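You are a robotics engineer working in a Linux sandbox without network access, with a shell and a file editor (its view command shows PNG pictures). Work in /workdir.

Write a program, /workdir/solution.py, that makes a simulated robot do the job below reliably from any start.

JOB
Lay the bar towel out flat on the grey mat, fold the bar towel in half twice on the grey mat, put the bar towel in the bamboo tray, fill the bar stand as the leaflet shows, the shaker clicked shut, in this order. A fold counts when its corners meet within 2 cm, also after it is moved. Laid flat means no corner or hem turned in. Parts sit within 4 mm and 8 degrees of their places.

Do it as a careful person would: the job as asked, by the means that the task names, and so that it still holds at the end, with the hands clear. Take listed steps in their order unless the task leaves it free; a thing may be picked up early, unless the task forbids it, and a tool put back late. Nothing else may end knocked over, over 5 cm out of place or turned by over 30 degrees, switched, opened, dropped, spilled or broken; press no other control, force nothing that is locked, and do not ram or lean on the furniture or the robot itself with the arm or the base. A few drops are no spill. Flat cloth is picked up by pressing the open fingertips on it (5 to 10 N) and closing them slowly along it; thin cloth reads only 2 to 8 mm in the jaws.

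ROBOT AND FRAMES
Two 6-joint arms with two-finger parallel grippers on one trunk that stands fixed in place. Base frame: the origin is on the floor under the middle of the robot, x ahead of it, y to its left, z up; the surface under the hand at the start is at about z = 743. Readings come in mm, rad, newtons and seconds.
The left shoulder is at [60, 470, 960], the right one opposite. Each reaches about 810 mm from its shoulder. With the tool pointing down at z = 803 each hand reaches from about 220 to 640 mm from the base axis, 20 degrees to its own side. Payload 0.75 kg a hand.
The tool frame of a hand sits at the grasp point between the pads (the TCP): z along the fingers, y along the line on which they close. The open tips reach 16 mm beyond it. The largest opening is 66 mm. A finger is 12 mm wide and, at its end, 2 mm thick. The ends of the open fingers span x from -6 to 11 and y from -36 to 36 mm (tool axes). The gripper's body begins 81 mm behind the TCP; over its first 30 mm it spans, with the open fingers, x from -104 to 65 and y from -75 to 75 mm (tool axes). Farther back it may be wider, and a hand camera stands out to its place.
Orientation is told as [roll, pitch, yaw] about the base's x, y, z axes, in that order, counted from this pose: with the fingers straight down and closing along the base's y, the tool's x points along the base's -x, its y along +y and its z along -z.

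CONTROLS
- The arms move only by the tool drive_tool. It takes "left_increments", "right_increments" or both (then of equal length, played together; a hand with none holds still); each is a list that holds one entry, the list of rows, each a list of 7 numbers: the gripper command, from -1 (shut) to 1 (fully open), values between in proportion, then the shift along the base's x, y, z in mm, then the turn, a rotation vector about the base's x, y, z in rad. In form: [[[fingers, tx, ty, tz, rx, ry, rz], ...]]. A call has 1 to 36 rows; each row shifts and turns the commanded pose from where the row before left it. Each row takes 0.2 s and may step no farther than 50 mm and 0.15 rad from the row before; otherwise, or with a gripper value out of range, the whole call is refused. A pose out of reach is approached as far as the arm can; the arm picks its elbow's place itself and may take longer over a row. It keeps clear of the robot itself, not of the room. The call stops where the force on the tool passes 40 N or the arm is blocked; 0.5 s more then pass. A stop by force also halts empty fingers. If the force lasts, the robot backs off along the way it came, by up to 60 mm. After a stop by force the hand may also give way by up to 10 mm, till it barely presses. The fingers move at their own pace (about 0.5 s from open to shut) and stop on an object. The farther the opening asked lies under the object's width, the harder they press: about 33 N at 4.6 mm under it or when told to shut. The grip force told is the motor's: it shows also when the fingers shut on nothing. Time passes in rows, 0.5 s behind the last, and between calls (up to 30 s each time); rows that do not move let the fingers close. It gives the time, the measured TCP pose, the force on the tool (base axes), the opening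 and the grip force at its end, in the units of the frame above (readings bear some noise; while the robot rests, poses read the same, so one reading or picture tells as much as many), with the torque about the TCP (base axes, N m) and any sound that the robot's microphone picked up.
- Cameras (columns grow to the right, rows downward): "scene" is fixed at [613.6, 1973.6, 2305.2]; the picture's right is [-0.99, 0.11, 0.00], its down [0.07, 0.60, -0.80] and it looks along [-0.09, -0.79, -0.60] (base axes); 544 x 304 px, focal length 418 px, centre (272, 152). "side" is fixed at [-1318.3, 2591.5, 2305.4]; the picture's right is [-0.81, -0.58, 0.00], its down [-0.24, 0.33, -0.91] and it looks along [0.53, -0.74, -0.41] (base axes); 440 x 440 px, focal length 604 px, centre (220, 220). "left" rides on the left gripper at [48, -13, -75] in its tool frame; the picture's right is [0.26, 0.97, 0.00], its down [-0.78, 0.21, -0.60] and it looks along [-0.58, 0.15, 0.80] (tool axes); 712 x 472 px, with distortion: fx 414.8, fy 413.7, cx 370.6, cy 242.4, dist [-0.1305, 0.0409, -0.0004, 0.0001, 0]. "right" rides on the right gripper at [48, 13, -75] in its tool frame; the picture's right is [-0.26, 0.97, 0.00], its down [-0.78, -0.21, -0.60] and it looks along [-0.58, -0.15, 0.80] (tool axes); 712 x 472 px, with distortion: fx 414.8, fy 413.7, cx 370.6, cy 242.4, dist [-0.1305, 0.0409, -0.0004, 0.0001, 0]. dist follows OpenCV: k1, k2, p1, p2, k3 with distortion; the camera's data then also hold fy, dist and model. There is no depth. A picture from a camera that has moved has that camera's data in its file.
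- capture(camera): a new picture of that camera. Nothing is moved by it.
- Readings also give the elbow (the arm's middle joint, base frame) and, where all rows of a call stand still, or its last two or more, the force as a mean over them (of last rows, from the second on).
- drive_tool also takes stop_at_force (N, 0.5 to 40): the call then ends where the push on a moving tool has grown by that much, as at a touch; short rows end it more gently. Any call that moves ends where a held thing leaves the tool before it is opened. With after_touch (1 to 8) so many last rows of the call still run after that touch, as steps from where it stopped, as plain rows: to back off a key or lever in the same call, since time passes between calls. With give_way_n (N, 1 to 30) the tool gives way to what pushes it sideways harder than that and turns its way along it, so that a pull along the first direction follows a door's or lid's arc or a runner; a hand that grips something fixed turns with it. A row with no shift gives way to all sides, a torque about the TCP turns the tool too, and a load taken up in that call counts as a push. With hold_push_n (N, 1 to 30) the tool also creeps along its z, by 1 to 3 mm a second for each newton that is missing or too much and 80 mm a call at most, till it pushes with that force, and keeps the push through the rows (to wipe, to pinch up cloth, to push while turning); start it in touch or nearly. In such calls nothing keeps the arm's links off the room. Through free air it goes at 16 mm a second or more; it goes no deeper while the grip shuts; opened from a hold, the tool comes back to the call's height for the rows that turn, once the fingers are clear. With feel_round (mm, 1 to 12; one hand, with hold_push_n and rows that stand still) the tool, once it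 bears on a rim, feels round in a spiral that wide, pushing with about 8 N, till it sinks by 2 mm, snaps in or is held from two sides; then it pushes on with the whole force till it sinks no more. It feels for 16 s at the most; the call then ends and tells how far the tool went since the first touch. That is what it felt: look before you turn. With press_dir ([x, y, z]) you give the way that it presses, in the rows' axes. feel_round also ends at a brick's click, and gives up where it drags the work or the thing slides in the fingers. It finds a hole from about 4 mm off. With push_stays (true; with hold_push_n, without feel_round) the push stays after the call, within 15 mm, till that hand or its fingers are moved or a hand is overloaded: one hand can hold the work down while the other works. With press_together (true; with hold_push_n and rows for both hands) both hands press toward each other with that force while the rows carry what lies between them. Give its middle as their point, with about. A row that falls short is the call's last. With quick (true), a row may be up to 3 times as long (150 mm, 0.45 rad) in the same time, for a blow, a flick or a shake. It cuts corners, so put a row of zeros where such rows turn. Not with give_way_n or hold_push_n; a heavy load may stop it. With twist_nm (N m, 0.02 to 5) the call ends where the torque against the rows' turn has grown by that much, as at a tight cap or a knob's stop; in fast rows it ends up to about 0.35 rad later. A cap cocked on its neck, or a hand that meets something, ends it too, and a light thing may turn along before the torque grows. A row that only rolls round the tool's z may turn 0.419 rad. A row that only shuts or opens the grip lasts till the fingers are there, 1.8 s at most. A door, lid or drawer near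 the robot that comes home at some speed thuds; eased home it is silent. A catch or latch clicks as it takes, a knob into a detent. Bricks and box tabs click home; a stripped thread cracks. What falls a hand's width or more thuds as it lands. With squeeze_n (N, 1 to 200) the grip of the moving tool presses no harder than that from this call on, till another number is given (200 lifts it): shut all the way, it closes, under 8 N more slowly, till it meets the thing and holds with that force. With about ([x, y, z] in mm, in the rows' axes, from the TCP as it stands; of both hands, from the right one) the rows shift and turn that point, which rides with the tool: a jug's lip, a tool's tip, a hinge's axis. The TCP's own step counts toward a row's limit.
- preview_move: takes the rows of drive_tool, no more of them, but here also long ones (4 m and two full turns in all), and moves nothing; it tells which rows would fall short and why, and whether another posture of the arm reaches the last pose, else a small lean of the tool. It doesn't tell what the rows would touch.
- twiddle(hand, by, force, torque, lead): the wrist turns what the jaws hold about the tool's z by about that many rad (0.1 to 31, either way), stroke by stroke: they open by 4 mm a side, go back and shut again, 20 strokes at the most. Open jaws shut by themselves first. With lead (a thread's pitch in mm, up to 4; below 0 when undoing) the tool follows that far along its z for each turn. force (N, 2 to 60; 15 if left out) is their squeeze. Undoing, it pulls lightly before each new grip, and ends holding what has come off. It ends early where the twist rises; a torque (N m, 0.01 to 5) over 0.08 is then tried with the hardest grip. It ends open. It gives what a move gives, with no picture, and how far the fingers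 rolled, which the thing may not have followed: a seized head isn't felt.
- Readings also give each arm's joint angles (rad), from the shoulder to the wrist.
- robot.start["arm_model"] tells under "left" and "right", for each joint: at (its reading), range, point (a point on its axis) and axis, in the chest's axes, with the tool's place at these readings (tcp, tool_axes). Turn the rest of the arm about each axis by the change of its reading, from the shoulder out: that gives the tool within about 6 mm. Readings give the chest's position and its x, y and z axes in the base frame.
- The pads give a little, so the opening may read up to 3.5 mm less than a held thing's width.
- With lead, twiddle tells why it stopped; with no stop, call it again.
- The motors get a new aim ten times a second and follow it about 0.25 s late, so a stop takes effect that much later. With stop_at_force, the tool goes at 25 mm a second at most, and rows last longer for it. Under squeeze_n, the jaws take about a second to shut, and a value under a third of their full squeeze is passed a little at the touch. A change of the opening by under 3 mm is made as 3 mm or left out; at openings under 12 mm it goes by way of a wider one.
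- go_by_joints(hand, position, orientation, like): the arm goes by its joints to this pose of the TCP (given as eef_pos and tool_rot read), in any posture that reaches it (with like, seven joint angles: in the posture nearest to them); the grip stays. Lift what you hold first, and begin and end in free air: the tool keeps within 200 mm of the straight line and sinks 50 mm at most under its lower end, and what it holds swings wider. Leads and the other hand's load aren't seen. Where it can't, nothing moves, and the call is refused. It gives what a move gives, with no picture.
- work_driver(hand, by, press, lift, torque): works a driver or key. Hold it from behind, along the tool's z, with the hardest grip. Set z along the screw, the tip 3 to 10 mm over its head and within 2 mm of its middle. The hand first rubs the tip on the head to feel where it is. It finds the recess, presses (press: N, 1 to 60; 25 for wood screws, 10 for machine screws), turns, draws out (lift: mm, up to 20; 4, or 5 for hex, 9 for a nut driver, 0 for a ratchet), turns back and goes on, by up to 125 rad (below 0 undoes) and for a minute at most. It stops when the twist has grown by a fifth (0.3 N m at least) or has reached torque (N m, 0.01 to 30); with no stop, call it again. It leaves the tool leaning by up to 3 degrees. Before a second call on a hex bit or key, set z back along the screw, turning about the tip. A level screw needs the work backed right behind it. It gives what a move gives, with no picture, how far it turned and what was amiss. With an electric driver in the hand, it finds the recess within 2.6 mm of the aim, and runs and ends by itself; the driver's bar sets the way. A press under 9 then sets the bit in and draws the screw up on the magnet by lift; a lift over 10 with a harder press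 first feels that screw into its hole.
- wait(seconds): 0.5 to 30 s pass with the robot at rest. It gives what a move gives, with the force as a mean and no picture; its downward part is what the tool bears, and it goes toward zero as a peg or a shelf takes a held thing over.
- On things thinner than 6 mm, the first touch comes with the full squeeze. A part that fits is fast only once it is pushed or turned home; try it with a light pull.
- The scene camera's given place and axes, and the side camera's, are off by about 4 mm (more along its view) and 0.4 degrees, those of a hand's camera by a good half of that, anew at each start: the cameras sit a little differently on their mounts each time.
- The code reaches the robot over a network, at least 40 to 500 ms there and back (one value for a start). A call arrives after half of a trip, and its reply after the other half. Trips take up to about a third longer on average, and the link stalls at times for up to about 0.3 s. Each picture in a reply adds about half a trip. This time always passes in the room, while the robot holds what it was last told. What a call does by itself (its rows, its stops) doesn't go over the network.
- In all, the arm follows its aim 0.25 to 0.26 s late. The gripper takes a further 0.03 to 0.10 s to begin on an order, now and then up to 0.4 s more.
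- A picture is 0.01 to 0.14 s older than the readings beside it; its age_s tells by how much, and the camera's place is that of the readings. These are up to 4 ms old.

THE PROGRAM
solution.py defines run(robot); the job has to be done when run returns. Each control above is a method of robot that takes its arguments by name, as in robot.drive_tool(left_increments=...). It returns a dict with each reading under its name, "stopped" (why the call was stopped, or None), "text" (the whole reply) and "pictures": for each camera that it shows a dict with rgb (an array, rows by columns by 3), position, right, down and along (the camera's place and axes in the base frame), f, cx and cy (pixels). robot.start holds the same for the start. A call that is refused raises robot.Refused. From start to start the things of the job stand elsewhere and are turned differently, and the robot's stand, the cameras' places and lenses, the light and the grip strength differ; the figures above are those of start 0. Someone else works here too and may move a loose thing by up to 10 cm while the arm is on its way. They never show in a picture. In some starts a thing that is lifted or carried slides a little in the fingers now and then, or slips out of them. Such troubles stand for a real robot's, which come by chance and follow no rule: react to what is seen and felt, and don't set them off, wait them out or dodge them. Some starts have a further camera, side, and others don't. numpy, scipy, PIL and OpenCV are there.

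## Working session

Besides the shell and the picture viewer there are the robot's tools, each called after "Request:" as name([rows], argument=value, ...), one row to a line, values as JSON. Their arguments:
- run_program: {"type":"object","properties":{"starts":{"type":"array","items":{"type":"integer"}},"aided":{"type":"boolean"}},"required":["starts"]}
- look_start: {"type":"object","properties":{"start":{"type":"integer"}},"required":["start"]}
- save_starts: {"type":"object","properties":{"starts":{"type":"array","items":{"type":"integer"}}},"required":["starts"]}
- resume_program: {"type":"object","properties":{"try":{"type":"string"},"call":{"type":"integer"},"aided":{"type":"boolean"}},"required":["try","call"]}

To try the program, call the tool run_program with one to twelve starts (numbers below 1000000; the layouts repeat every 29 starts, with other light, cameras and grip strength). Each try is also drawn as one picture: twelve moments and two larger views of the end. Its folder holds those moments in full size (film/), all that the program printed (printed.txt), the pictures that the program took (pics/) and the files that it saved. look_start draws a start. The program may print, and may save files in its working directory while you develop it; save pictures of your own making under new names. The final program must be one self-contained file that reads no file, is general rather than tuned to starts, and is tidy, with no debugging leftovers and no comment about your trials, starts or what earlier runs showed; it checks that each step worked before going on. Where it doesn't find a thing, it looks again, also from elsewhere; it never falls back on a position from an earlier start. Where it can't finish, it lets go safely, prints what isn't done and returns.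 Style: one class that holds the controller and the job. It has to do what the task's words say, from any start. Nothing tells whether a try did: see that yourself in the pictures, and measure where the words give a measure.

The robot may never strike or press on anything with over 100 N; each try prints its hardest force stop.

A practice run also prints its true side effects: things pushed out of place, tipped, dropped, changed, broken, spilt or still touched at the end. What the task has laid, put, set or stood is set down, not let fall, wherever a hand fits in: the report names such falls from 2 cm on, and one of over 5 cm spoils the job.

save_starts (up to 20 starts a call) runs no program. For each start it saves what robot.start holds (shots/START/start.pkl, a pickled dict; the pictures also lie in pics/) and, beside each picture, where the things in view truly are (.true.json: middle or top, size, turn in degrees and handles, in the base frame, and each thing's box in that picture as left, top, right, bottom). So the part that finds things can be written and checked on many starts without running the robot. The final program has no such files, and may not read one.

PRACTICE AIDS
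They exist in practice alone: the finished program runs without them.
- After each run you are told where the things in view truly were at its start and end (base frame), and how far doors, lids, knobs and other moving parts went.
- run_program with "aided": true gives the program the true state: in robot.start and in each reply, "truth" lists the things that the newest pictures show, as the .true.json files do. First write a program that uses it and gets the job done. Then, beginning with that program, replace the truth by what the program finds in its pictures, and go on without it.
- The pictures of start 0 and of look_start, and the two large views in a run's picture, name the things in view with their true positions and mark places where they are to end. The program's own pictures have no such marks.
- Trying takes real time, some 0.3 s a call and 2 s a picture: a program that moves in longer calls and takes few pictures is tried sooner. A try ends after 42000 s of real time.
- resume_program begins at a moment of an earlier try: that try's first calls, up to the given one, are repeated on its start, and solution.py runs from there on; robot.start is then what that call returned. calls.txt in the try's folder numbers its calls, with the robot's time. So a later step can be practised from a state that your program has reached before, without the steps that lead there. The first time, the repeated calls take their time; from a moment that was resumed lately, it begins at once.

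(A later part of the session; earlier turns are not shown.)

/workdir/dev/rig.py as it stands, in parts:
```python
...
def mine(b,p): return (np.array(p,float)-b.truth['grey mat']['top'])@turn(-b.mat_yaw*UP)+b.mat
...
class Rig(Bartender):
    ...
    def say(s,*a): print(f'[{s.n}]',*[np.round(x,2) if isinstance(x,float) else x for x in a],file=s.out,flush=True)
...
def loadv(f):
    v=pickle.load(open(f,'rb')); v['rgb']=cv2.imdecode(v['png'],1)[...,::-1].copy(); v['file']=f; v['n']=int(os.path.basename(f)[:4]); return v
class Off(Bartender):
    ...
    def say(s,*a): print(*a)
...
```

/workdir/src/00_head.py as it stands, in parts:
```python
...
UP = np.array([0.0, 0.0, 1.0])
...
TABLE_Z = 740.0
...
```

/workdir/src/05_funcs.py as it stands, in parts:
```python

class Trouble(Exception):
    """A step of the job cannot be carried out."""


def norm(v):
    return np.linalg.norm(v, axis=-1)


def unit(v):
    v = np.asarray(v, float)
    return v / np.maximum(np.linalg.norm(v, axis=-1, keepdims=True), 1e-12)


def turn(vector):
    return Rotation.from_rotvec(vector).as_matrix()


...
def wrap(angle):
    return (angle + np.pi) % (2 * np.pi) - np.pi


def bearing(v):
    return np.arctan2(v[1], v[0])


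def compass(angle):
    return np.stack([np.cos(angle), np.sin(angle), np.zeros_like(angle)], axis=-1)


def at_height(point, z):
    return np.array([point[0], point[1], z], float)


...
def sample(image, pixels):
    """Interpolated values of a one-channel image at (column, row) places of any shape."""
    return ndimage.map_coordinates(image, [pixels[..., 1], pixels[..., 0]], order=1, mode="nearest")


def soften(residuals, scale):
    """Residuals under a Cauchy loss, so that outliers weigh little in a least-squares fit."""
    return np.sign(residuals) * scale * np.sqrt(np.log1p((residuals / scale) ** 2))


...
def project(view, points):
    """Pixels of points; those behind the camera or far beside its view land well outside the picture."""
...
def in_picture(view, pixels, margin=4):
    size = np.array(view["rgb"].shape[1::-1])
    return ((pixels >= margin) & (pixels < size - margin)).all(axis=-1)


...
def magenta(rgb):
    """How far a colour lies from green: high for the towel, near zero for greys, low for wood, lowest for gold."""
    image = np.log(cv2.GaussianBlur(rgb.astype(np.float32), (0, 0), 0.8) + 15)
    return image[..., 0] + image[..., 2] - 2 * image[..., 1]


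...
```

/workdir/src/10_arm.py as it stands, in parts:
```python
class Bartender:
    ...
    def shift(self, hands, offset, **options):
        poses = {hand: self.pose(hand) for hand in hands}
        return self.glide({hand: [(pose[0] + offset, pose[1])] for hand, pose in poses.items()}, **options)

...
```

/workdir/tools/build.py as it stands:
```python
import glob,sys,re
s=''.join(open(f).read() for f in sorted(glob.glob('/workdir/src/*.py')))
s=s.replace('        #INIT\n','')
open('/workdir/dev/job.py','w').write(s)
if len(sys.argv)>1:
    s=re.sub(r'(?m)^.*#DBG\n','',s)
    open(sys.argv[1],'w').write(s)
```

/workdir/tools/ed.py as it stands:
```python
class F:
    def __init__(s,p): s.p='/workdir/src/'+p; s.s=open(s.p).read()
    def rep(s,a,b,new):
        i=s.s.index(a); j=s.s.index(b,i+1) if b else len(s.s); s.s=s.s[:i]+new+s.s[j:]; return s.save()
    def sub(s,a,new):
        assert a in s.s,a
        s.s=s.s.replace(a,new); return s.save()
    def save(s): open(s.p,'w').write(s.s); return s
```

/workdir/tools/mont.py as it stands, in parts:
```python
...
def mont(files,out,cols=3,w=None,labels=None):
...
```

View /workdir/view/a.jpg

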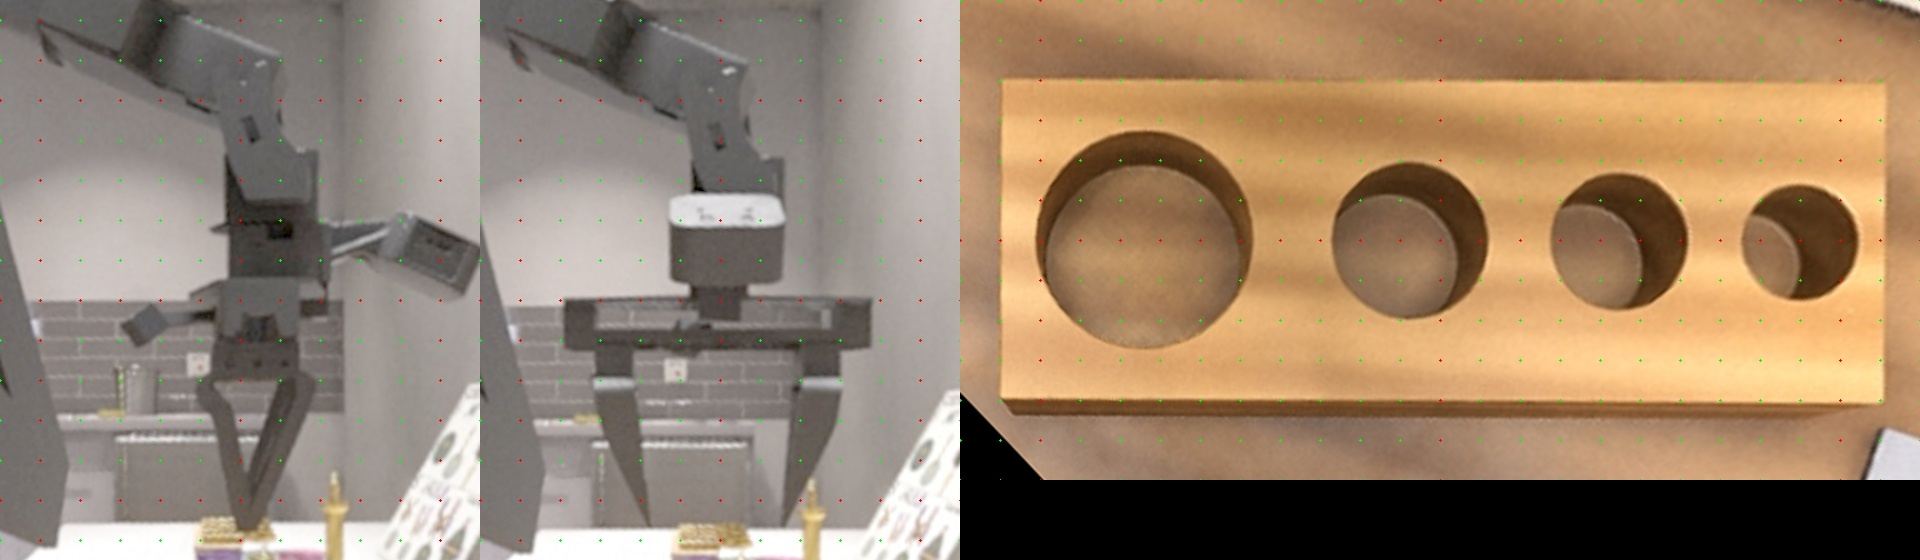

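```bash
cd /workdir
python3 - <<'E'
import sys; sys.path.insert(0,'tools')
from ed import F
F('00_head.py').sub('''

class Trouble''','''
# Outlines of the round bar parts: pairs of height and radius, from the foot up.
PROFILES = {name: np.array(profile, float) for name, profile in {
    "tin": [(0, 25), (100, 28.8)],
    "dome": [(0, 26.5), (7.9, 26.5), (8, 28.8), (18, 28.8), (26, 26), (32, 20), (36, 12.4), (48.5, 12.4)],
    "cap": [(0, 16.8), (20, 16.8), (23, 14.8)],
    "jigger": [(0, 17.6), (35, 9), (39, 9), (74, 17.6)],
    "bottle": [(0, 15.5), (55, 15.5), (67, 7.5), (72.9, 7.5), (73, 9.3), (90, 9.3)],
    "muddler": [(0, 13), (30, 13), (75, 8.7), (112, 11.5), (123, 8.5)]}.items()}
# The stand's holes: distance along it from its middle, and radius.
HOLES = {"tin": (-74.7, 27.1), "jigger": (-8.2, 19.6), "bottle": (43.9, 17.2), "muddler": (89.3, 14.6)}
STAND_HALF = np.array([110.0, 40.0])
STAND_Z = 770.0
HOLE_DEPTH = 22.0


class Trouble''')
F('05_funcs.py').s
f=F('05_funcs.py'); f.s+='''

def depth_in(profile, points):
    """How far points lie inside a round part, given in the part's own axes; negative outside."""
    heights, radii = profile.T
    inward = np.interp(points[..., 2], heights, radii) - norm(points[..., :2])
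    level = np.minimum(points[..., 2] - heights[0], heights[-1] - points[..., 2])
    return np.where(np.maximum(inward, level) < 0, -np.hypot(inward, level), np.minimum(inward, level))


def hidden_by(profile, eye, points, behind=False):
    """Whether a round part lies on the lines of sight before points, or also behind them; all in the part's axes."""
    way = unit(points - eye)
    size = profile[-1, 0] / 2 + 20
    lengths = (way @ (profile[-1, 0] / 2 * UP - eye))[:, None] + np.linspace(-size, size, 50)
    inside = depth_in(profile, eye + lengths[..., None] * way[:, None]) > 0.3
    return (inside & (behind | (lengths < norm(points - eye)[:, None]))).any(1)


def ring(height, radius):
    """Points about 4 mm apart on a level circle, and its tangents there."""
    angles = np.linspace(0, 2 * np.pi, int(1.6 * radius), endpoint=False)
    return radius * compass(angles) + height * UP, compass(angles + np.pi / 2)


def silhouette(profile, eye):
    """Points and tangents of a round part's outline and top rim as seen from an eye, in the part's axes."""
    pieces = [ring(*vertex) for vertex in profile[::-1]]
    for (z0, r0), (z1, r1) in zip(profile, profile[1:]):
        cosine = (r0 + (r1 - r0) / (z1 - z0) * (eye[2] - z0)) / norm(eye[:2])
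        for way in (1, -1) if abs(cosine) < 1 else ():
            out = compass(bearing(eye) + way * np.arccos(cosine))
            line = np.linspace(r0 * out + z0 * UP, r1 * out + z1 * UP, int((z1 - z0) / 5) + 2)
            pieces.append((line, np.tile(unit(line[1] - line[0]), (len(line), 1))))
    points, tangents = map(np.concatenate, zip(*pieces))
    keep = ~hidden_by(profile, eye, points, True) | (points[:, 2] == min(profile[-1, 0], eye[2]))
    return points[keep], tangents[keep]
'''; f.save()
open('/workdir/src/50_bar_vision.py','w').write('''
    # ------------------------------------------------------------------ seeing the bar parts

    def see_edges(self, view):
        """Add to a view its colour gradients, and how clearly an edge runs through each pixel (as a double angle)."""
        if "slopes" not in view:
            image = cv2.GaussianBlur(np.log(view["rgb"].astype(np.float32) + 25), (0, 0), 1.0)
            dx, dy = view["slopes"] = [cv2.Sobel(image, -1, *order) / 8 for order in ((1, 0), (0, 1))]
            tensor = np.dstack([(dx * dx - dy * dy).sum(2), 2 * (dx * dy).sum(2), (dx * dx + dy * dy).sum(2)])
            tensor = cv2.GaussianBlur(tensor, (0, 0), 0.8)
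            gold = np.clip((-0.22 - magenta(view["rgb"])) / 0.12, 0, 1)
            dark = np.clip((0.55 - view["rgb"].max(2) / np.percentile(view["rgb"].max(2), 65)) / 0.15, 0, 1)
            clear = ~self.finger_shadow[view["hand"]]
            view["cues"] = (np.dstack([tensor[..., :2] / (tensor[..., 2:] + 0.0025), gold, dark, clear])
                            * clear[..., None]).astype(np.float32)
        return view

    @staticmethod
    def traced(view, points, tangents):
        """Pixels and normals of edge points."""
        pixels = project(view, points)
        return pixels, unit(project(view, points + 0.2 * tangents) - pixels)[:, ::-1] * [-1, 1]

    def likeness(self, views, name, profile, feet):
        """How well the views agree that a round shape stands at each place of a small patch."""
        middle = feet.mean(0)
        total, weight = 0.0, 0.7
        for view in views:
            if in_picture(view, project(view, middle + profile[-1, 0] / 2 * UP), -20):
                points, tangents = silhouette(profile, view["eye"] - middle)
                angles = 2 * bearing(self.traced(view, points + middle, tangents)[1].T)
                core = np.linspace(0, profile[-1, 0] * UP, 8)
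                pixels = project(view, feet[:, None] + np.r_[core, points]).astype(np.float32)
                inner, cues = np.split(cv2.remap(self.see_edges(view)["cues"], pixels, None, cv2.INTER_LINEAR), [8], 1)
                gold, dark = inner[..., 2].mean(1), inner[..., 3].mean(1)
                tone = {"bottle": dark - gold, "muddler": 0.5 - gold, "hole": 0.5 - gold}.get(name, gold)
                seen = cues[..., 4].mean(1)
                total += (cues[..., 0] * np.cos(angles) + cues[..., 1] * np.sin(angles)).mean(1) + 0.25 * tone * seen
                weight += seen
        return np.broadcast_to(total / weight, len(feet))

    def likeness_map(self, views, name, profile, grid):
        tiles = [np.split(band, band.shape[1] // 20, axis=1) for band in np.split(grid, len(grid) // 20)]
        return np.block([[self.likeness(views, name, profile, tile.reshape(-1, 3)).reshape(20, 20) for tile in band]
                         for band in tiles])

    def fit_edges(self, views, model, values, freedom, ignore=()):
        """Adjust the values of a model, which tells its edge points for a view, till they lie on the views' edges.

        Tells the values and the share of points that met an edge.
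        """
        first = values = np.array(values, float)
        for reach in (7.0, 3.0, 1.5):
            found = []
            for view in views:
                points, tangents, place = model(view, values)
                spots = place(values, points)
                pixels, normals = self.traced(view, spots, place(values, points + tangents) - spots)
                keep = in_picture(view, pixels) & (sample(self.see_edges(view)["cues"][..., 4], pixels) > 0.9)
                for name, foot in self.parts.items():
                    if name not in ignore:
                        keep &= ~hidden_by(PROFILES[name], view["eye"] - foot, spots - foot)
                if keep.sum() < 8:
                    continue
                pixels, normals, scale = pixels[keep], normals[keep], view["f"] / norm(spots[keep] - view["eye"])
                steps = np.linspace(-1, 1, 61)
                probes = (pixels[:, None] + (reach * scale + 1)[:, None, None] * steps[:, None] * normals[:, None])
                dx, dy = (cv2.remap(slope, probes.astype(np.float32), None, cv2.INTER_CUBIC) for slope in view["slopes"])
                nx, ny = normals.T[..., None, None]
                strength = (norm(dx * nx + dy * ny) - norm(dy * nx - dx * ny)) * (1 - 0.4 * steps ** 2)
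                hits = probes[np.arange(len(probes)), strength.argmax(1)]
                found.append((view, points[keep], hits, normals, np.clip(strength.max(1) / 0.05, 0, 1), 0.5 + 0.4 * scale))
            if not found:
                return first, 0.0

            def misses(values):
                return np.concatenate([((project(view, place(values, points)) - hits) * normals).sum(1) / blur
                                       for view, points, hits, normals, _, blur in found])

            trust = np.concatenate([entry[4] for entry in found])
            values = least_squares(lambda v: np.r_[trust * soften(misses(v), reach / 2), (v - first) / freedom], values).x
        return values, (trust * (np.abs(misses(values)) < 1.3)).mean()

    def fit_part(self, views, name, foot, rise=0.05):
        """The exact place of an upright part that stands near foot, and how well it fits there."""
        def model(view, foot):
            return *silhouette(PROFILES[name], view["eye"] - foot), np.add

        return self.fit_edges(views, model, foot, [20, 20, rise], [name])

    def fit_stand(self, views, stand):
        """The exact x, y and yaw of the stand, and how well it fits there."""
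        pieces = [(ring(0, radius)[0] + [along, 0, 0], ring(0, radius)[1]) for along, radius in HOLES.values()]
        corners = np.array([[1, 1, 0], [1, -1, 0], [-1, -1, 0], [-1, 1, 0]]) * [*STAND_HALF, 0]
        pieces += [(np.linspace(a, b, 14)[1:-1], np.tile(unit(b - a), (12, 1))) for a, b in zip(corners, np.roll(corners, 1, 0))]

        def place(values, points):
            return points @ turn(-values[2] * UP) + at_height(values, STAND_Z)

        return self.fit_edges(views, lambda *_: (*map(np.concatenate, zip(*pieces)), place), stand, [20, 20, 0.2])

    def search_bar(self, views, names):
        """Find the stand and the named parts anywhere beside the mat. Tells whether all of them were found."""
        x, y = np.mgrid[180:780:3, 100:700:3]
        grid = np.dstack([x, y + self.mat[1], np.full(x.shape, TABLE_Z)])
        holes = [(along, self.likeness_map(views, "hole", np.array([[STAND_Z - TABLE_Z, radius]]), grid))
                 for along, radius in HOLES.values()]
        yaws = np.radians(np.arange(0, 360, 2))
        votes = np.array([sum(ndimage.shift(hole, -along / 3 * compass(yaw)[:2], order=1) for along, hole in holes)
                          for yaw in yaws])
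        best = np.unravel_index(votes.argmax(), votes.shape)
        self.stand = np.r_[grid[best[1:]][:2], yaws[best[0]]]
        free = (np.abs((grid - grid[best[1:]]) @ turn(self.stand[2] * UP))[..., :2] > STAND_HALF + 5).any(2)
        maps = {name: self.likeness_map(views, name, PROFILES[name], grid) for name in names}
        self.maps = dict(maps, votes=votes.max(0) / 4)  #DBG
        while maps:
            name = max(maps, key=lambda name: (maps[name] * free).max())
            self.parts[name] = grid[np.unravel_index((maps.pop(name) * free).argmax(), free.shape)]
            free &= norm(grid - self.parts[name]) > PROFILES[name][:, 1].max() + 12
        self.stand, quality = self.fit_stand(views, self.stand)
        qualities = [quality]
        for name in names:
            self.parts[name], quality = self.fit_part(views, name, self.parts[name])
            qualities.append(quality)
        self.say('bar', np.array(qualities) * 100)  #DBG
        return min(qualities) > GOOD_FIT
''')
F('00_head.py').sub('HOLE_DEPTH = 22.0\n','HOLE_DEPTH = 22.0\nGOOD_FIT = 0.5\n')
F('10_arm.py').sub('        #INIT\n','        self.parts = {}\n        self.stand = None\n        #INIT\n')
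E
python3 tools/build.py; cat > tools/bar.py <<'E'
import sys; sys.path[:0]=['/workdir/dev','/workdir/tools']
from rig import *
def tr(b,v): return {n.split()[-1]:t for n,t in v['truth'].items()}
if __name__=='__main__':
  for d in sorted(glob.glob('runs/'+sys.argv[1])):
    b=Off(d); b.parts={}; vs=[loadv(f'{d}/v/{n:04d}_left.pkl') for n in (55,57,59,61)]
    t=time.time(); b.search_bar(vs,list(PROFILES)); T=tr(b,vs[-1])
    print(d,round(time.time()-t),'stand',b.stand[:2]-mine(b,T['stand']['centre'])[:2],np.degrees(wrap(b.stand[2]-b.mat_yaw-np.radians(T['stand']['yaw']))).round(1),*[(b.parts[n]-mine(b,T[n]['centre']))[:2] for n in PROFILES])
    o=[]
    for n,m in b.maps.items():
        i=np.unravel_index(m.argmax(),m.shape); k=m.copy(); k[max(0,i[0]-10):i[0]+10,max(0,i[1]-10):i[1]+10]=0; o.append(f'{n} {m.max():.2f}/{k.max():.2f}')
    print('   ',*o)
E
python3 tools/bar.py '029*' > /tmp/a.txt & python3 tools/bar.py '030*'; wait; cat /tmp/a.txt
```

```text
Traceback (most recent call last):
  File "<stdin>", line 3, in <module>
  File "/workdir/tools/ed.py", line 6, in sub
    assert a in s.s,a
           ^^^^^^^^
AssertionError: 

class Trouble
Traceback (most recent call last):
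  File "/workdir/tools/bar.py", line 7, in <module>
    t=time.time(); b.search_bar(vs,list(PROFILES)); T=tr(b,vs[-1])
                   ^^^^^^^^^^^^
AttributeError: 'Off' object has no attribute 'search_bar'
Traceback (most recent call last):
  File "/workdir/tools/bar.py", line 7, in <module>
    t=time.time(); b.search_bar(vs,list(PROFILES)); T=tr(b,vs[-1])
                   ^^^^^^^^^^^^
AttributeError: 'Off' object has no attribute 'search_bar'
```

```bash
ls -t /tmp/bash_jobs.$UID | head -3; d=$(ls -t /tmp/bash_jobs.$UID | sed -n 2p); ls -la /tmp/bash_jobs.$UID/$d; grep -l "def search_bar" -r /tmp 2>/dev/null | head
```

```text
6a2a0aaf1a1d
total 12
drwx------ 3 agent agent 4096 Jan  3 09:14 .
drwxrwxrwt 5 root  root  4096 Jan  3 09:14 ..
drwx------ 2 agent agent 4096 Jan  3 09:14 6a2a0aaf1a1d
```

```bash
cd /workdir && cat >> src/00_head.py <<'E'

# Outlines of the round bar parts: pairs of height and radius, from the foot up.
PROFILES = {name: np.array(profile, float) for name, profile in {
    "tin": [(0, 25), (100, 28.8)],
    "dome": [(0, 26.5), (7.9, 26.5), (8, 28.8), (18, 28.8), (26, 26), (32, 20), (36, 12.4), (48.5, 12.4)],
    "cap": [(0, 16.8), (20, 16.8), (23, 14.8)],
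    "jigger": [(0, 17.6), (35, 9), (39, 9), (74, 17.6)],
    "bottle": [(0, 15.5), (55, 15.5), (67, 7.5), (72.9, 7.5), (73, 9.3), (90, 9.3)],
    "muddler": [(0, 13), (30, 13), (75, 8.7), (112, 11.5), (123, 8.5)]}.items()}
# The stand's holes: distance along it from its middle, and radius.
HOLES = {"tin": (-74.7, 27.1), "jigger": (-8.2, 19.6), "bottle": (43.9, 17.2), "muddler": (89.3, 14.6)}
STAND_HALF = np.array([110.0, 40.0])
STAND_Z = 770.0
HOLE_DEPTH = 22.0
GOOD_FIT = 0.5
E
cat >> src/05_funcs.py <<'E'


def depth_in(profile, points):
    """How far points lie inside a round part, given in the part's own axes; negative outside."""
    heights, radii = profile.T
    inward = np.interp(points[..., 2], heights, radii) - norm(points[..., :2])
    level = np.minimum(points[..., 2] - heights[0], heights[-1] - points[..., 2])
    return np.where(np.maximum(inward, level) < 0, -np.hypot(inward, level), np.minimum(inward, level))


def hidden_by(profile, eye, points, behind=False):
    """Whether a round part lies on the lines of sight before points, or also behind them; all in the part's axes."""
    way = unit(points - eye)
    size = profile[-1, 0] / 2 + 20
    lengths = (way @ (profile[-1, 0] / 2 * UP - eye))[:, None] + np.linspace(-size, size, 50)
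    inside = depth_in(profile, eye + lengths[..., None] * way[:, None]) > 0.3
    return (inside & (behind | (lengths < norm(points - eye)[:, None]))).any(1)


def ring(height, radius):
    """Points about 4 mm apart on a level circle, and its tangents there."""
    angles = np.linspace(0, 2 * np.pi, int(1.6 * radius), endpoint=False)
    return radius * compass(angles) + height * UP, compass(angles + np.pi / 2)


def silhouette(profile, eye):
    """Points and tangents of a round part's outline and top rim as seen from an eye, in the part's axes."""
    pieces = [ring(*vertex) for vertex in profile[::-1]]
    for (z0, r0), (z1, r1) in zip(profile, profile[1:]):
        cosine = (r0 + (r1 - r0) / (z1 - z0) * (eye[2] - z0)) / norm(eye[:2])
        for way in (1, -1) if abs(cosine) < 1 else ():
            out = compass(bearing(eye) + way * np.arccos(cosine))
            line = np.linspace(r0 * out + z0 * UP, r1 * out + z1 * UP, int((z1 - z0) / 5) + 2)
            pieces.append((line, np.tile(unit(line[1] - line[0]), (len(line), 1))))
    points, tangents = map(np.concatenate, zip(*pieces))
    keep = ~hidden_by(profile, eye, points, True) | (points[:, 2] == min(profile[-1, 0], eye[2]))
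    return points[keep], tangents[keep]
E
cat > src/50_bar_vision.py <<'E'

    # ------------------------------------------------------------------ seeing the bar parts

    def see_edges(self, view):
        """Add to a view its colour gradients, and how clearly an edge runs through each pixel (as a double angle)."""
        if "slopes" not in view:
            image = cv2.GaussianBlur(np.log(view["rgb"].astype(np.float32) + 25), (0, 0), 1.0)
            dx, dy = view["slopes"] = [cv2.Sobel(image, -1, *order) / 8 for order in ((1, 0), (0, 1))]
            tensor = np.dstack([(dx * dx - dy * dy).sum(2), 2 * (dx * dy).sum(2), (dx * dx + dy * dy).sum(2)])
            tensor = cv2.GaussianBlur(tensor, (0, 0), 0.8)
            gold = np.clip((-0.22 - magenta(view["rgb"])) / 0.12, 0, 1)
            dark = np.clip((0.55 - view["rgb"].max(2) / np.percentile(view["rgb"].max(2), 65)) / 0.15, 0, 1)
            clear = ~self.finger_shadow[view["hand"]]
            view["cues"] = (np.dstack([tensor[..., :2] / (tensor[..., 2:] + 0.0025), gold, dark, clear])
                            * clear[..., None]).astype(np.float32)
        return view

    @staticmethod
    def traced(view, points, tangents):
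        """Pixels and normals of edge points."""
        pixels = project(view, points)
        return pixels, unit(project(view, points + 0.2 * tangents) - pixels)[:, ::-1] * [-1, 1]

    def likeness(self, views, name, profile, feet):
        """How well the views agree that a round shape stands at each place of a small patch."""
        middle = feet.mean(0)
        total, weight = 0.0, 0.7
        for view in views:
            if in_picture(view, project(view, middle + profile[-1, 0] / 2 * UP), -20):
                points, tangents = silhouette(profile, view["eye"] - middle)
                angles = 2 * bearing(self.traced(view, points + middle, tangents)[1].T)
                core = np.linspace(0, profile[-1, 0] * UP, 8)
                pixels = project(view, feet[:, None] + np.r_[core, points]).astype(np.float32)
                inner, cues = np.split(cv2.remap(self.see_edges(view)["cues"], pixels, None, cv2.INTER_LINEAR), [8], 1)
                gold, dark = inner[..., 2].mean(1), inner[..., 3].mean(1)
                tone = {"bottle": dark - gold, "muddler": 0.5 - gold, "hole": 0.5 - gold}.get(name, gold)
                seen = cues[..., 4].mean(1)
                total += (cues[..., 0] * np.cos(angles) + cues[..., 1] * np.sin(angles)).mean(1) + 0.25 * tone * seen
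                weight += seen
        return np.broadcast_to(total / weight, len(feet))

    def likeness_map(self, views, name, profile, grid):
        tiles = [np.split(band, band.shape[1] // 20, axis=1) for band in np.split(grid, len(grid) // 20)]
        return np.block([[self.likeness(views, name, profile, tile.reshape(-1, 3)).reshape(20, 20) for tile in band]
                         for band in tiles])

    def fit_edges(self, views, model, values, freedom, ignore=()):
        """Adjust the values of a model, which tells its edge points for a view, till they lie on the views' edges.

        Tells the values and the share of points that met an edge.
        """
        first = values = np.array(values, float)
        for reach in (7.0, 3.0, 1.5):
            found = []
            for view in views:
                points, tangents, place = model(view, values)
                spots = place(values, points)
                pixels, normals = self.traced(view, spots, place(values, points + tangents) - spots)
                keep = in_picture(view, pixels) & (sample(self.see_edges(view)["cues"][..., 4], pixels) > 0.9)
                for name, foot in self.parts.items():
                    if name not in ignore:
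                        keep &= ~hidden_by(PROFILES[name], view["eye"] - foot, spots - foot)
                if keep.sum() < 8:
                    continue
                pixels, normals, scale = pixels[keep], normals[keep], view["f"] / norm(spots[keep] - view["eye"])
                steps = np.linspace(-1, 1, 61)
                probes = (pixels[:, None] + (reach * scale + 1)[:, None, None] * steps[:, None] * normals[:, None])
                dx, dy = (cv2.remap(slope, probes.astype(np.float32), None, cv2.INTER_CUBIC) for slope in view["slopes"])
                nx, ny = normals.T[..., None, None]
                strength = (norm(dx * nx + dy * ny) - norm(dy * nx - dx * ny)) * (1 - 0.4 * steps ** 2)
                hits = probes[np.arange(len(probes)), strength.argmax(1)]
                found.append((view, points[keep], hits, normals, np.clip(strength.max(1) / 0.05, 0, 1), 0.5 + 0.4 * scale))
            if not found:
                return first, 0.0

            def misses(values):
                return np.concatenate([((project(view, place(values, points)) - hits) * normals).sum(1) / blur
                                       for view, points, hits, normals, _, blur in found])

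            trust = np.concatenate([entry[4] for entry in found])
            values = least_squares(lambda v: np.r_[trust * soften(misses(v), reach / 2), (v - first) / freedom], values).x
        return values, (trust * (np.abs(misses(values)) < 1.3)).mean()

    def fit_part(self, views, name, foot, rise=0.05):
        """The exact place of an upright part that stands near foot, and how well it fits there."""
        def model(view, foot):
            return *silhouette(PROFILES[name], view["eye"] - foot), np.add

        return self.fit_edges(views, model, foot, [20, 20, rise], [name])

    def fit_stand(self, views, stand):
        """The exact x, y and yaw of the stand, and how well it fits there."""
        pieces = [(ring(0, radius)[0] + [along, 0, 0], ring(0, radius)[1]) for along, radius in HOLES.values()]
        corners = np.array([[1, 1, 0], [1, -1, 0], [-1, -1, 0], [-1, 1, 0]]) * [*STAND_HALF, 0]
        pieces += [(np.linspace(a, b, 14)[1:-1], np.tile(unit(b - a), (12, 1))) for a, b in zip(corners, np.roll(corners, 1, 0))]

        def place(values, points):
            return points @ turn(-values[2] * UP) + at_height(values, STAND_Z)

        return self.fit_edges(views, lambda *_: (*map(np.concatenate, zip(*pieces)), place), stand, [20, 20, 0.2])

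    def search_bar(self, views, names):
        """Find the stand and the named parts anywhere beside the mat. Tells whether all of them were found."""
        x, y = np.mgrid[180:780:3, 100:700:3]
        grid = np.dstack([x, y + self.mat[1], np.full(x.shape, TABLE_Z)])
        holes = [(along, self.likeness_map(views, "hole", np.array([[STAND_Z - TABLE_Z, radius]]), grid))
                 for along, radius in HOLES.values()]
        yaws = np.radians(np.arange(0, 360, 2))
        votes = np.array([sum(ndimage.shift(hole, -along / 3 * compass(yaw)[:2], order=1) for along, hole in holes)
                          for yaw in yaws])
        best = np.unravel_index(votes.argmax(), votes.shape)
        self.stand = np.r_[grid[best[1:]][:2], yaws[best[0]]]
        free = (np.abs((grid - grid[best[1:]]) @ turn(self.stand[2] * UP))[..., :2] > STAND_HALF + 5).any(2)
        maps = {name: self.likeness_map(views, name, PROFILES[name], grid) for name in names}
        self.maps = dict(maps, votes=votes.max(0) / 4)  #DBG
        while maps:
            name = max(maps, key=lambda name: (maps[name] * free).max())
            self.parts[name] = grid[np.unravel_index((maps.pop(name) * free).argmax(), free.shape)]
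            free &= norm(grid - self.parts[name]) > PROFILES[name][:, 1].max() + 12
        self.stand, quality = self.fit_stand(views, self.stand)
        qualities = [quality]
        for name in names:
            self.parts[name], quality = self.fit_part(views, name, self.parts[name])
            qualities.append(quality)
        self.say('bar', np.array(qualities) * 100)  #DBG
        return min(qualities) > GOOD_FIT
E
sed -i 's/^        #INIT$/        self.parts = {}\n        self.stand = None\n        #INIT/' src/10_arm.py; python3 tools/build.py; python3 tools/bar.py '029_start1*' > /tmp/a.txt & python3 tools/bar.py '0[23][09]_start[369]' 2>&1 | tail -12; wait; cat /tmp/a.txt
```

```text
Traceback (most recent call last):
  File "/workdir/tools/bar.py", line 6, in <module>
    b=Off(d); b.parts={}; vs=[loadv(f'{d}/v/{n:04d}_left.pkl') for n in (55,57,59,61)]
                              ~~~~~^^^^^^^^^^^^^^^^^^^^^^^^^^^
  File "/workdir/dev/rig.py", line 40, in loadv
    v=pickle.load(open(f,'rb')); v['rgb']=cv2.imdecode(v['png'],1)[...,::-1].copy(); v['file']=f; v['n']=int(os.path.basename(f)[:4]); return v
                  ~~~~^^^^^^^^
FileNotFoundError: [Errno 2] No such file or directory: 'runs/020_start9/v/0055_left.pkl'
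bar [97.2 69.2 96.4 80.7 83.2 88.8 85.9]
runs/029_start1 19 stand [ 1.1 -0.3] -0.2 [ 1.3 -0.2] [ 0.8 -0.5] [ 1.5 -0.6] [ 2.  -0.5] [1.7 0.4] [1.2 0.2]
    tin 0.91/0.26 dome 0.79/0.45 cap 0.69/0.53 jigger 0.74/0.35 bottle 0.75/0.39 muddler 0.66/0.42 votes 0.80/0.42
bar [82.3 67.1 87.8 78.2 84.8 89.6 68.6]
runs/029_start13 15 stand [-2.4 -0.9] -0.2 [-0.3 -0.9] [-1.  -1.6] [-0.6 -0.7] [-0.7 -1.1] [-1.  -0.9] [-0.1 -2. ]
    tin 0.89/0.30 dome 0.81/0.41 cap 0.71/0.54 jigger 0.67/0.34 bottle 0.75/0.34 muddler 0.61/0.35 votes 0.76/0.45
bar [85.6 64.6 74.8 80.  75.6 96.5 88.7]
runs/029_start15 17 stand [ 0.6 -0.6] 0.5 [ 2.4 -0.9] [2.3 0.3] [ 0.9 -1.1] [1.7 0.3] [2.5 0.2] [ 1.7 -0.3]
    tin 0.90/0.33 dome 0.64/0.47 cap 0.74/0.49 jigger 0.70/0.44 bottle 0.60/0.38 muddler 0.67/0.39 votes 0.79/0.42Traceback (most recent call last):
  File "/workdir/tools/bar.py", line 6, in <module>
    b=Off(d); b.parts={}; vs=[loadv(f'{d}/v/{n:04d}_left.pkl') for n in (55,57,59,61)]
                              ~~~~~^^^^^^^^^^^^^^^^^^^^^^^^^^^
  File "/workdir/dev/rig.py", line 40, in loadv
    v=pickle.load(open(f,'rb')); v['rgb']=cv2.imdecode(v['png'],1)[...,::-1].copy(); v['file']=f; v['n']=int(os.path.basename(f)[:4]); return v
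                  ~~~~^^^^^^^^
FileNotFoundError: [Errno 2] No such file or directory: 'runs/029_start16/v/0061_left.pkl'
```

```bash
cd /workdir && sed -i "s/vs=\[loadv(f'{d}\/v\/{n:04d}_left.pkl') for n in (55,57,59,61)\]/n0=int(glob.glob(d+'\/state_*_cal.pkl')[0].split('_')[-2]); vs=[loadv(f'{d}\/v\/{n0+n:04d}_left.pkl') for n in (2,4,6,8)]/" tools/bar.py; cat > /tmp/t.py <<'E'
import sys; sys.path[:0]=['/workdir/dev','/workdir/tools']
from bar import *; from mont import mont
ims=[];L=[]
for d in ('runs/030_start9','runs/030_start19'):
    b=Off(d); T={n.split()[-1]:t for n,t in b.truth.items()}; b.parts={n:at_height(mine(b,T[n]['centre']),740) for n in PROFILES}
    for i,n in enumerate(('tin','jigger','bottle','muddler','dome','cap')):
        vs=[loadv(f'{d}/v/{67+4*i+k:04d}_left.pkl') for k in (0,2)]
        foot,q=b.fit_part(vs,n,b.parts[n],3); print(n,foot-b.parts[n],round(q,2),*[b.fit_part([v],n,b.parts[n])[0]-b.parts[n] for v in vs])
        v=vs[0]; p,t=silhouette(PROFILES[n],v['eye']-foot); px=project(v,p+foot); c=(px.min(0)+px.max(0))/2; k=290/np.ptp(px,axis=0).max()/1.15
        im=cv2.warpAffine(v['rgb'][...,::-1],np.array([[k,0,150-k*c[0]],[0,k,150-k*c[1]]]),(300,300),flags=cv2.INTER_CUBIC)
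        for u in (px-c)*k+150: cv2.circle(im,tuple(np.round(u).astype(int).tolist()),1,(0,255,0),-1)
        ims.append(im[::-1,::-1].copy()); L.append(n)
mont(ims,'view/a.jpg',6,300,L)
E
python3 /tmp/t.py
```

```text
tin [ 1.3 -0.5  0.9] 0.61 [ 3.2 -1.5 -0. ] [ 1.1  0.3 -0. ]
jigger [ 0.3 -0.1  0.3] 0.84 [ 0.3 -0.5 -0. ] [ 0.8  0.4 -0. ]
bottle [-0.8 -0.4  1.1] 0.88 [-0.2 -1.1 -0. ] [-0.3 -0.1 -0. ]
muddler [-1.1 -0.8  1.5] 0.87 [ 0.1 -1.5 -0. ] [-0.   0.1 -0. ]
dome [-0.9 -0.2  1. ] 0.99 [-0.8 -0.5 -0. ] [-0.4  0.3 -0. ]
cap [ 0.3 -0.6  0.7] 0.88 [ 0.5 -0.8  0. ] [ 0.5 -0.4 -0. ]
tin [ 0.7 -0.1 -1.2] 0.85 [ 0.5 -0.6 -0. ] [ 0.7  0.3 -0. ]
jigger [ 0.5  0.9 -0.7] 0.8 [-0.1  1.1 -0. ] [ 0.6  1.  -0. ]
bottle [1.4 1.3 0.3] 0.85 [ 1.9  1.4 -0. ] [ 1.2  1.2 -0. ]
muddler [-0.6  0.4  0.9] 0.96 [-0.1  0.  -0. ] [ 0.2  1.  -0. ]
dome [ 0.3 -0.3  0.6] 0.93 [ 0.3 -0.6 -0. ] [ 0.6 -0.2 -0. ]
cap [ 0.2  0.4 -0.5] 0.9 [-0.   0.5 -0. ] [-0.   0.4 -0. ]
```

View /workdir/view/a.jpg

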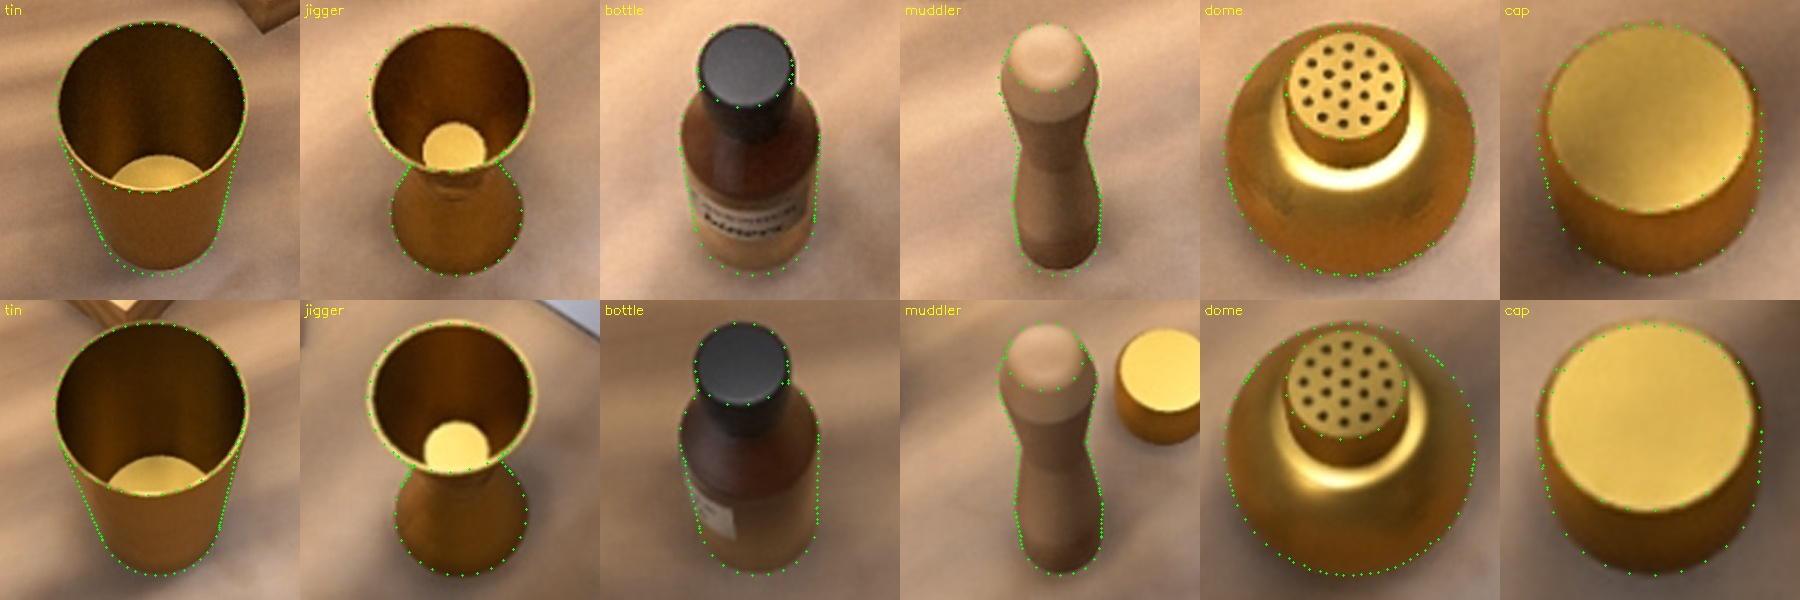

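```bash
cd /workdir && python3 - <<'E'
import sys; sys.path.insert(0,'tools')
from ed import F
f=F('00_head.py')
f.sub('[(0, 25), (100, 28.8)]','[(0, 23), (3, 24.8), (96, 28.4), (100, 27.5)]').sub('[(0, 17.6), (35, 9), (39, 9), (74, 17.6)]','[(0, 17.5), (35, 9), (39, 9), (72, 17.1), (74, 16.4)]')
f.sub('[(0, 15.5), (55','[(0, 14), (3, 15.4), (55').sub('(36, 12.4), (48.5, 12.4)','(36, 12.6), (48.5, 12)').sub('[(0, 13), (30, 13)','[(0, 12.5), (30, 13)')
E
python3 tools/build.py; python3 /tmp/t.py | grep -E 'tin|jig'; cat > /tmp/u.py <<'E'
import sys; sys.path[:0]=['/workdir/dev','/workdir/tools']
from bar import *; from mont import mont
ims=[];L=[]
for d in ('runs/030_start9','runs/030_start19','runs/029_start1','runs/029_start6'):
    b=Off(d); T={n.split()[-1]:t for n,t in b.truth.items()}; b.parts={n:at_height(mine(b,T[n]['centre']),740) for n in PROFILES}
    for n in (55,57,59,61,75,77) if '030' in d else (55,57,59,61,102,116):
        v=loadv(glob.glob(f'{d}/v/{n:04d}_*')[0]); foot,q=b.fit_part([v],'bottle',b.parts['bottle'])
        z,a=np.mgrid[60:0:-.5,-180:180:1.2]; out=compass(np.radians(a+T['bottle']['yaw']-90)); p=foot+15.5*out+z[...,None]*UP
        im=cv2.remap(v['rgb'],project(v,p).astype(np.float32),None,cv2.INTER_CUBIC)[...,::-1]*(((v['eye']-p)*out).sum(2)>0)[...,None]
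        ims.append(im.astype(np.uint8)); L.append(str(n))
mont(ims,'view/a.jpg',6,300,L)
E
python3 /tmp/u.py
```

```text
tin [ 0.1 -1.   3.5] 0.85 [ 2.7 -1.5  0. ] [ 0.6 -0.1  0. ]
jigger [-0.3  0.   2.9] 0.92 [ 0.6 -0.8  0. ] [1.2 0.6 0. ]
tin [-0.4 -0.2  2.2] 0.86 [ 0.3 -0.5  0. ] [0.4 0.2 0. ]
jigger [-0.   0.9  1.8] 0.9 [0.3 0.4 0. ] [1.2 0.9 0. ]Traceback (most recent call last):
  File "/tmp/u.py", line 7, in <module>
    v=loadv(glob.glob(f'{d}/v/{n:04d}_*')[0]); foot,q=b.fit_part([v],'bottle',b.parts['bottle'])
            ~~~~~~~~~~~~~~~~~~~~~~~~~~~~~^^^
IndexError: list index out of range
```

View /workdir/view/a.jpg

```text
The path /workdir/view/a.jpg does not exist. Please provide a valid path.
```

```bash
cd /workdir && cat > /tmp/w.py <<'E'
import sys; sys.path[:0]=['/workdir/dev','/workdir/tools']
from bar import *
for n,i,ps in (('tin',0,([(0,23.5),(3,24.8),(100,27.6)],[(0,23.5),(3,24.8),(75,27.7),(100,27.6)],[(0,22.5),(3,24.5),(75,27.7),(100,27.2)],[(0,24),(75,27.7),(100,28)])),('jigger',1,([(0,17.5),(35,9),(39,9),(74,16.6)],[(0,17),(35,8.5),(39,8.5),(74,16.2)])),('dome',4,[PROFILES['dome']]),('cap',5,[PROFILES['cap']])):
  for p in ps:
    PROFILES[n]=np.array(p,float); o=[]
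    for d in ('runs/030_start9','runs/030_start19'):
        b=Off(d); T={n.split()[-1]:t for n,t in b.truth.items()}; b.parts={n:at_height(mine(b,T[n]['centre']),740) for n in PROFILES}
        vs=[loadv(f'{d}/v/{67+4*i+k:04d}_left.pkl') for k in (0,2)]
        foot,q=b.fit_part(vs,n,b.parts[n],3); o+=[foot-b.parts[n],round(q,2)]
    print(n,*o)
E
python3 /tmp/w.py; sed -i 's/102,116)/102,127)/; s/,.runs\/029_start6.//' /tmp/u.py; python3 /tmp/u.py
```

```text
tin [ 0.  -1.1  3.2] 0.87 [-0.4 -0.2  2. ] 0.86
tin [ 0.1 -0.9  2.8] 0.84 [-0.3 -0.2  1.8] 0.87
tin [-0.2 -1.1  3.6] 0.83 [-0.7 -0.3  2.8] 0.89
tin [ 0.2 -1.   2.6] 0.82 [-0.3 -0.2  1.2] 0.91
jigger [-0.4  0.1  2.2] 0.92 [-0.   0.9  1.1] 0.9
jigger [-0.9  0.1  3.4] 0.91 [-0.5  1.1  2.4] 0.9
dome [-1.  -0.2  1.2] 1.0 [ 0.2 -0.3  0.7] 0.94
cap [ 0.3 -0.6  0.7] 0.88 [ 0.2  0.4 -0.5] 0.9
```

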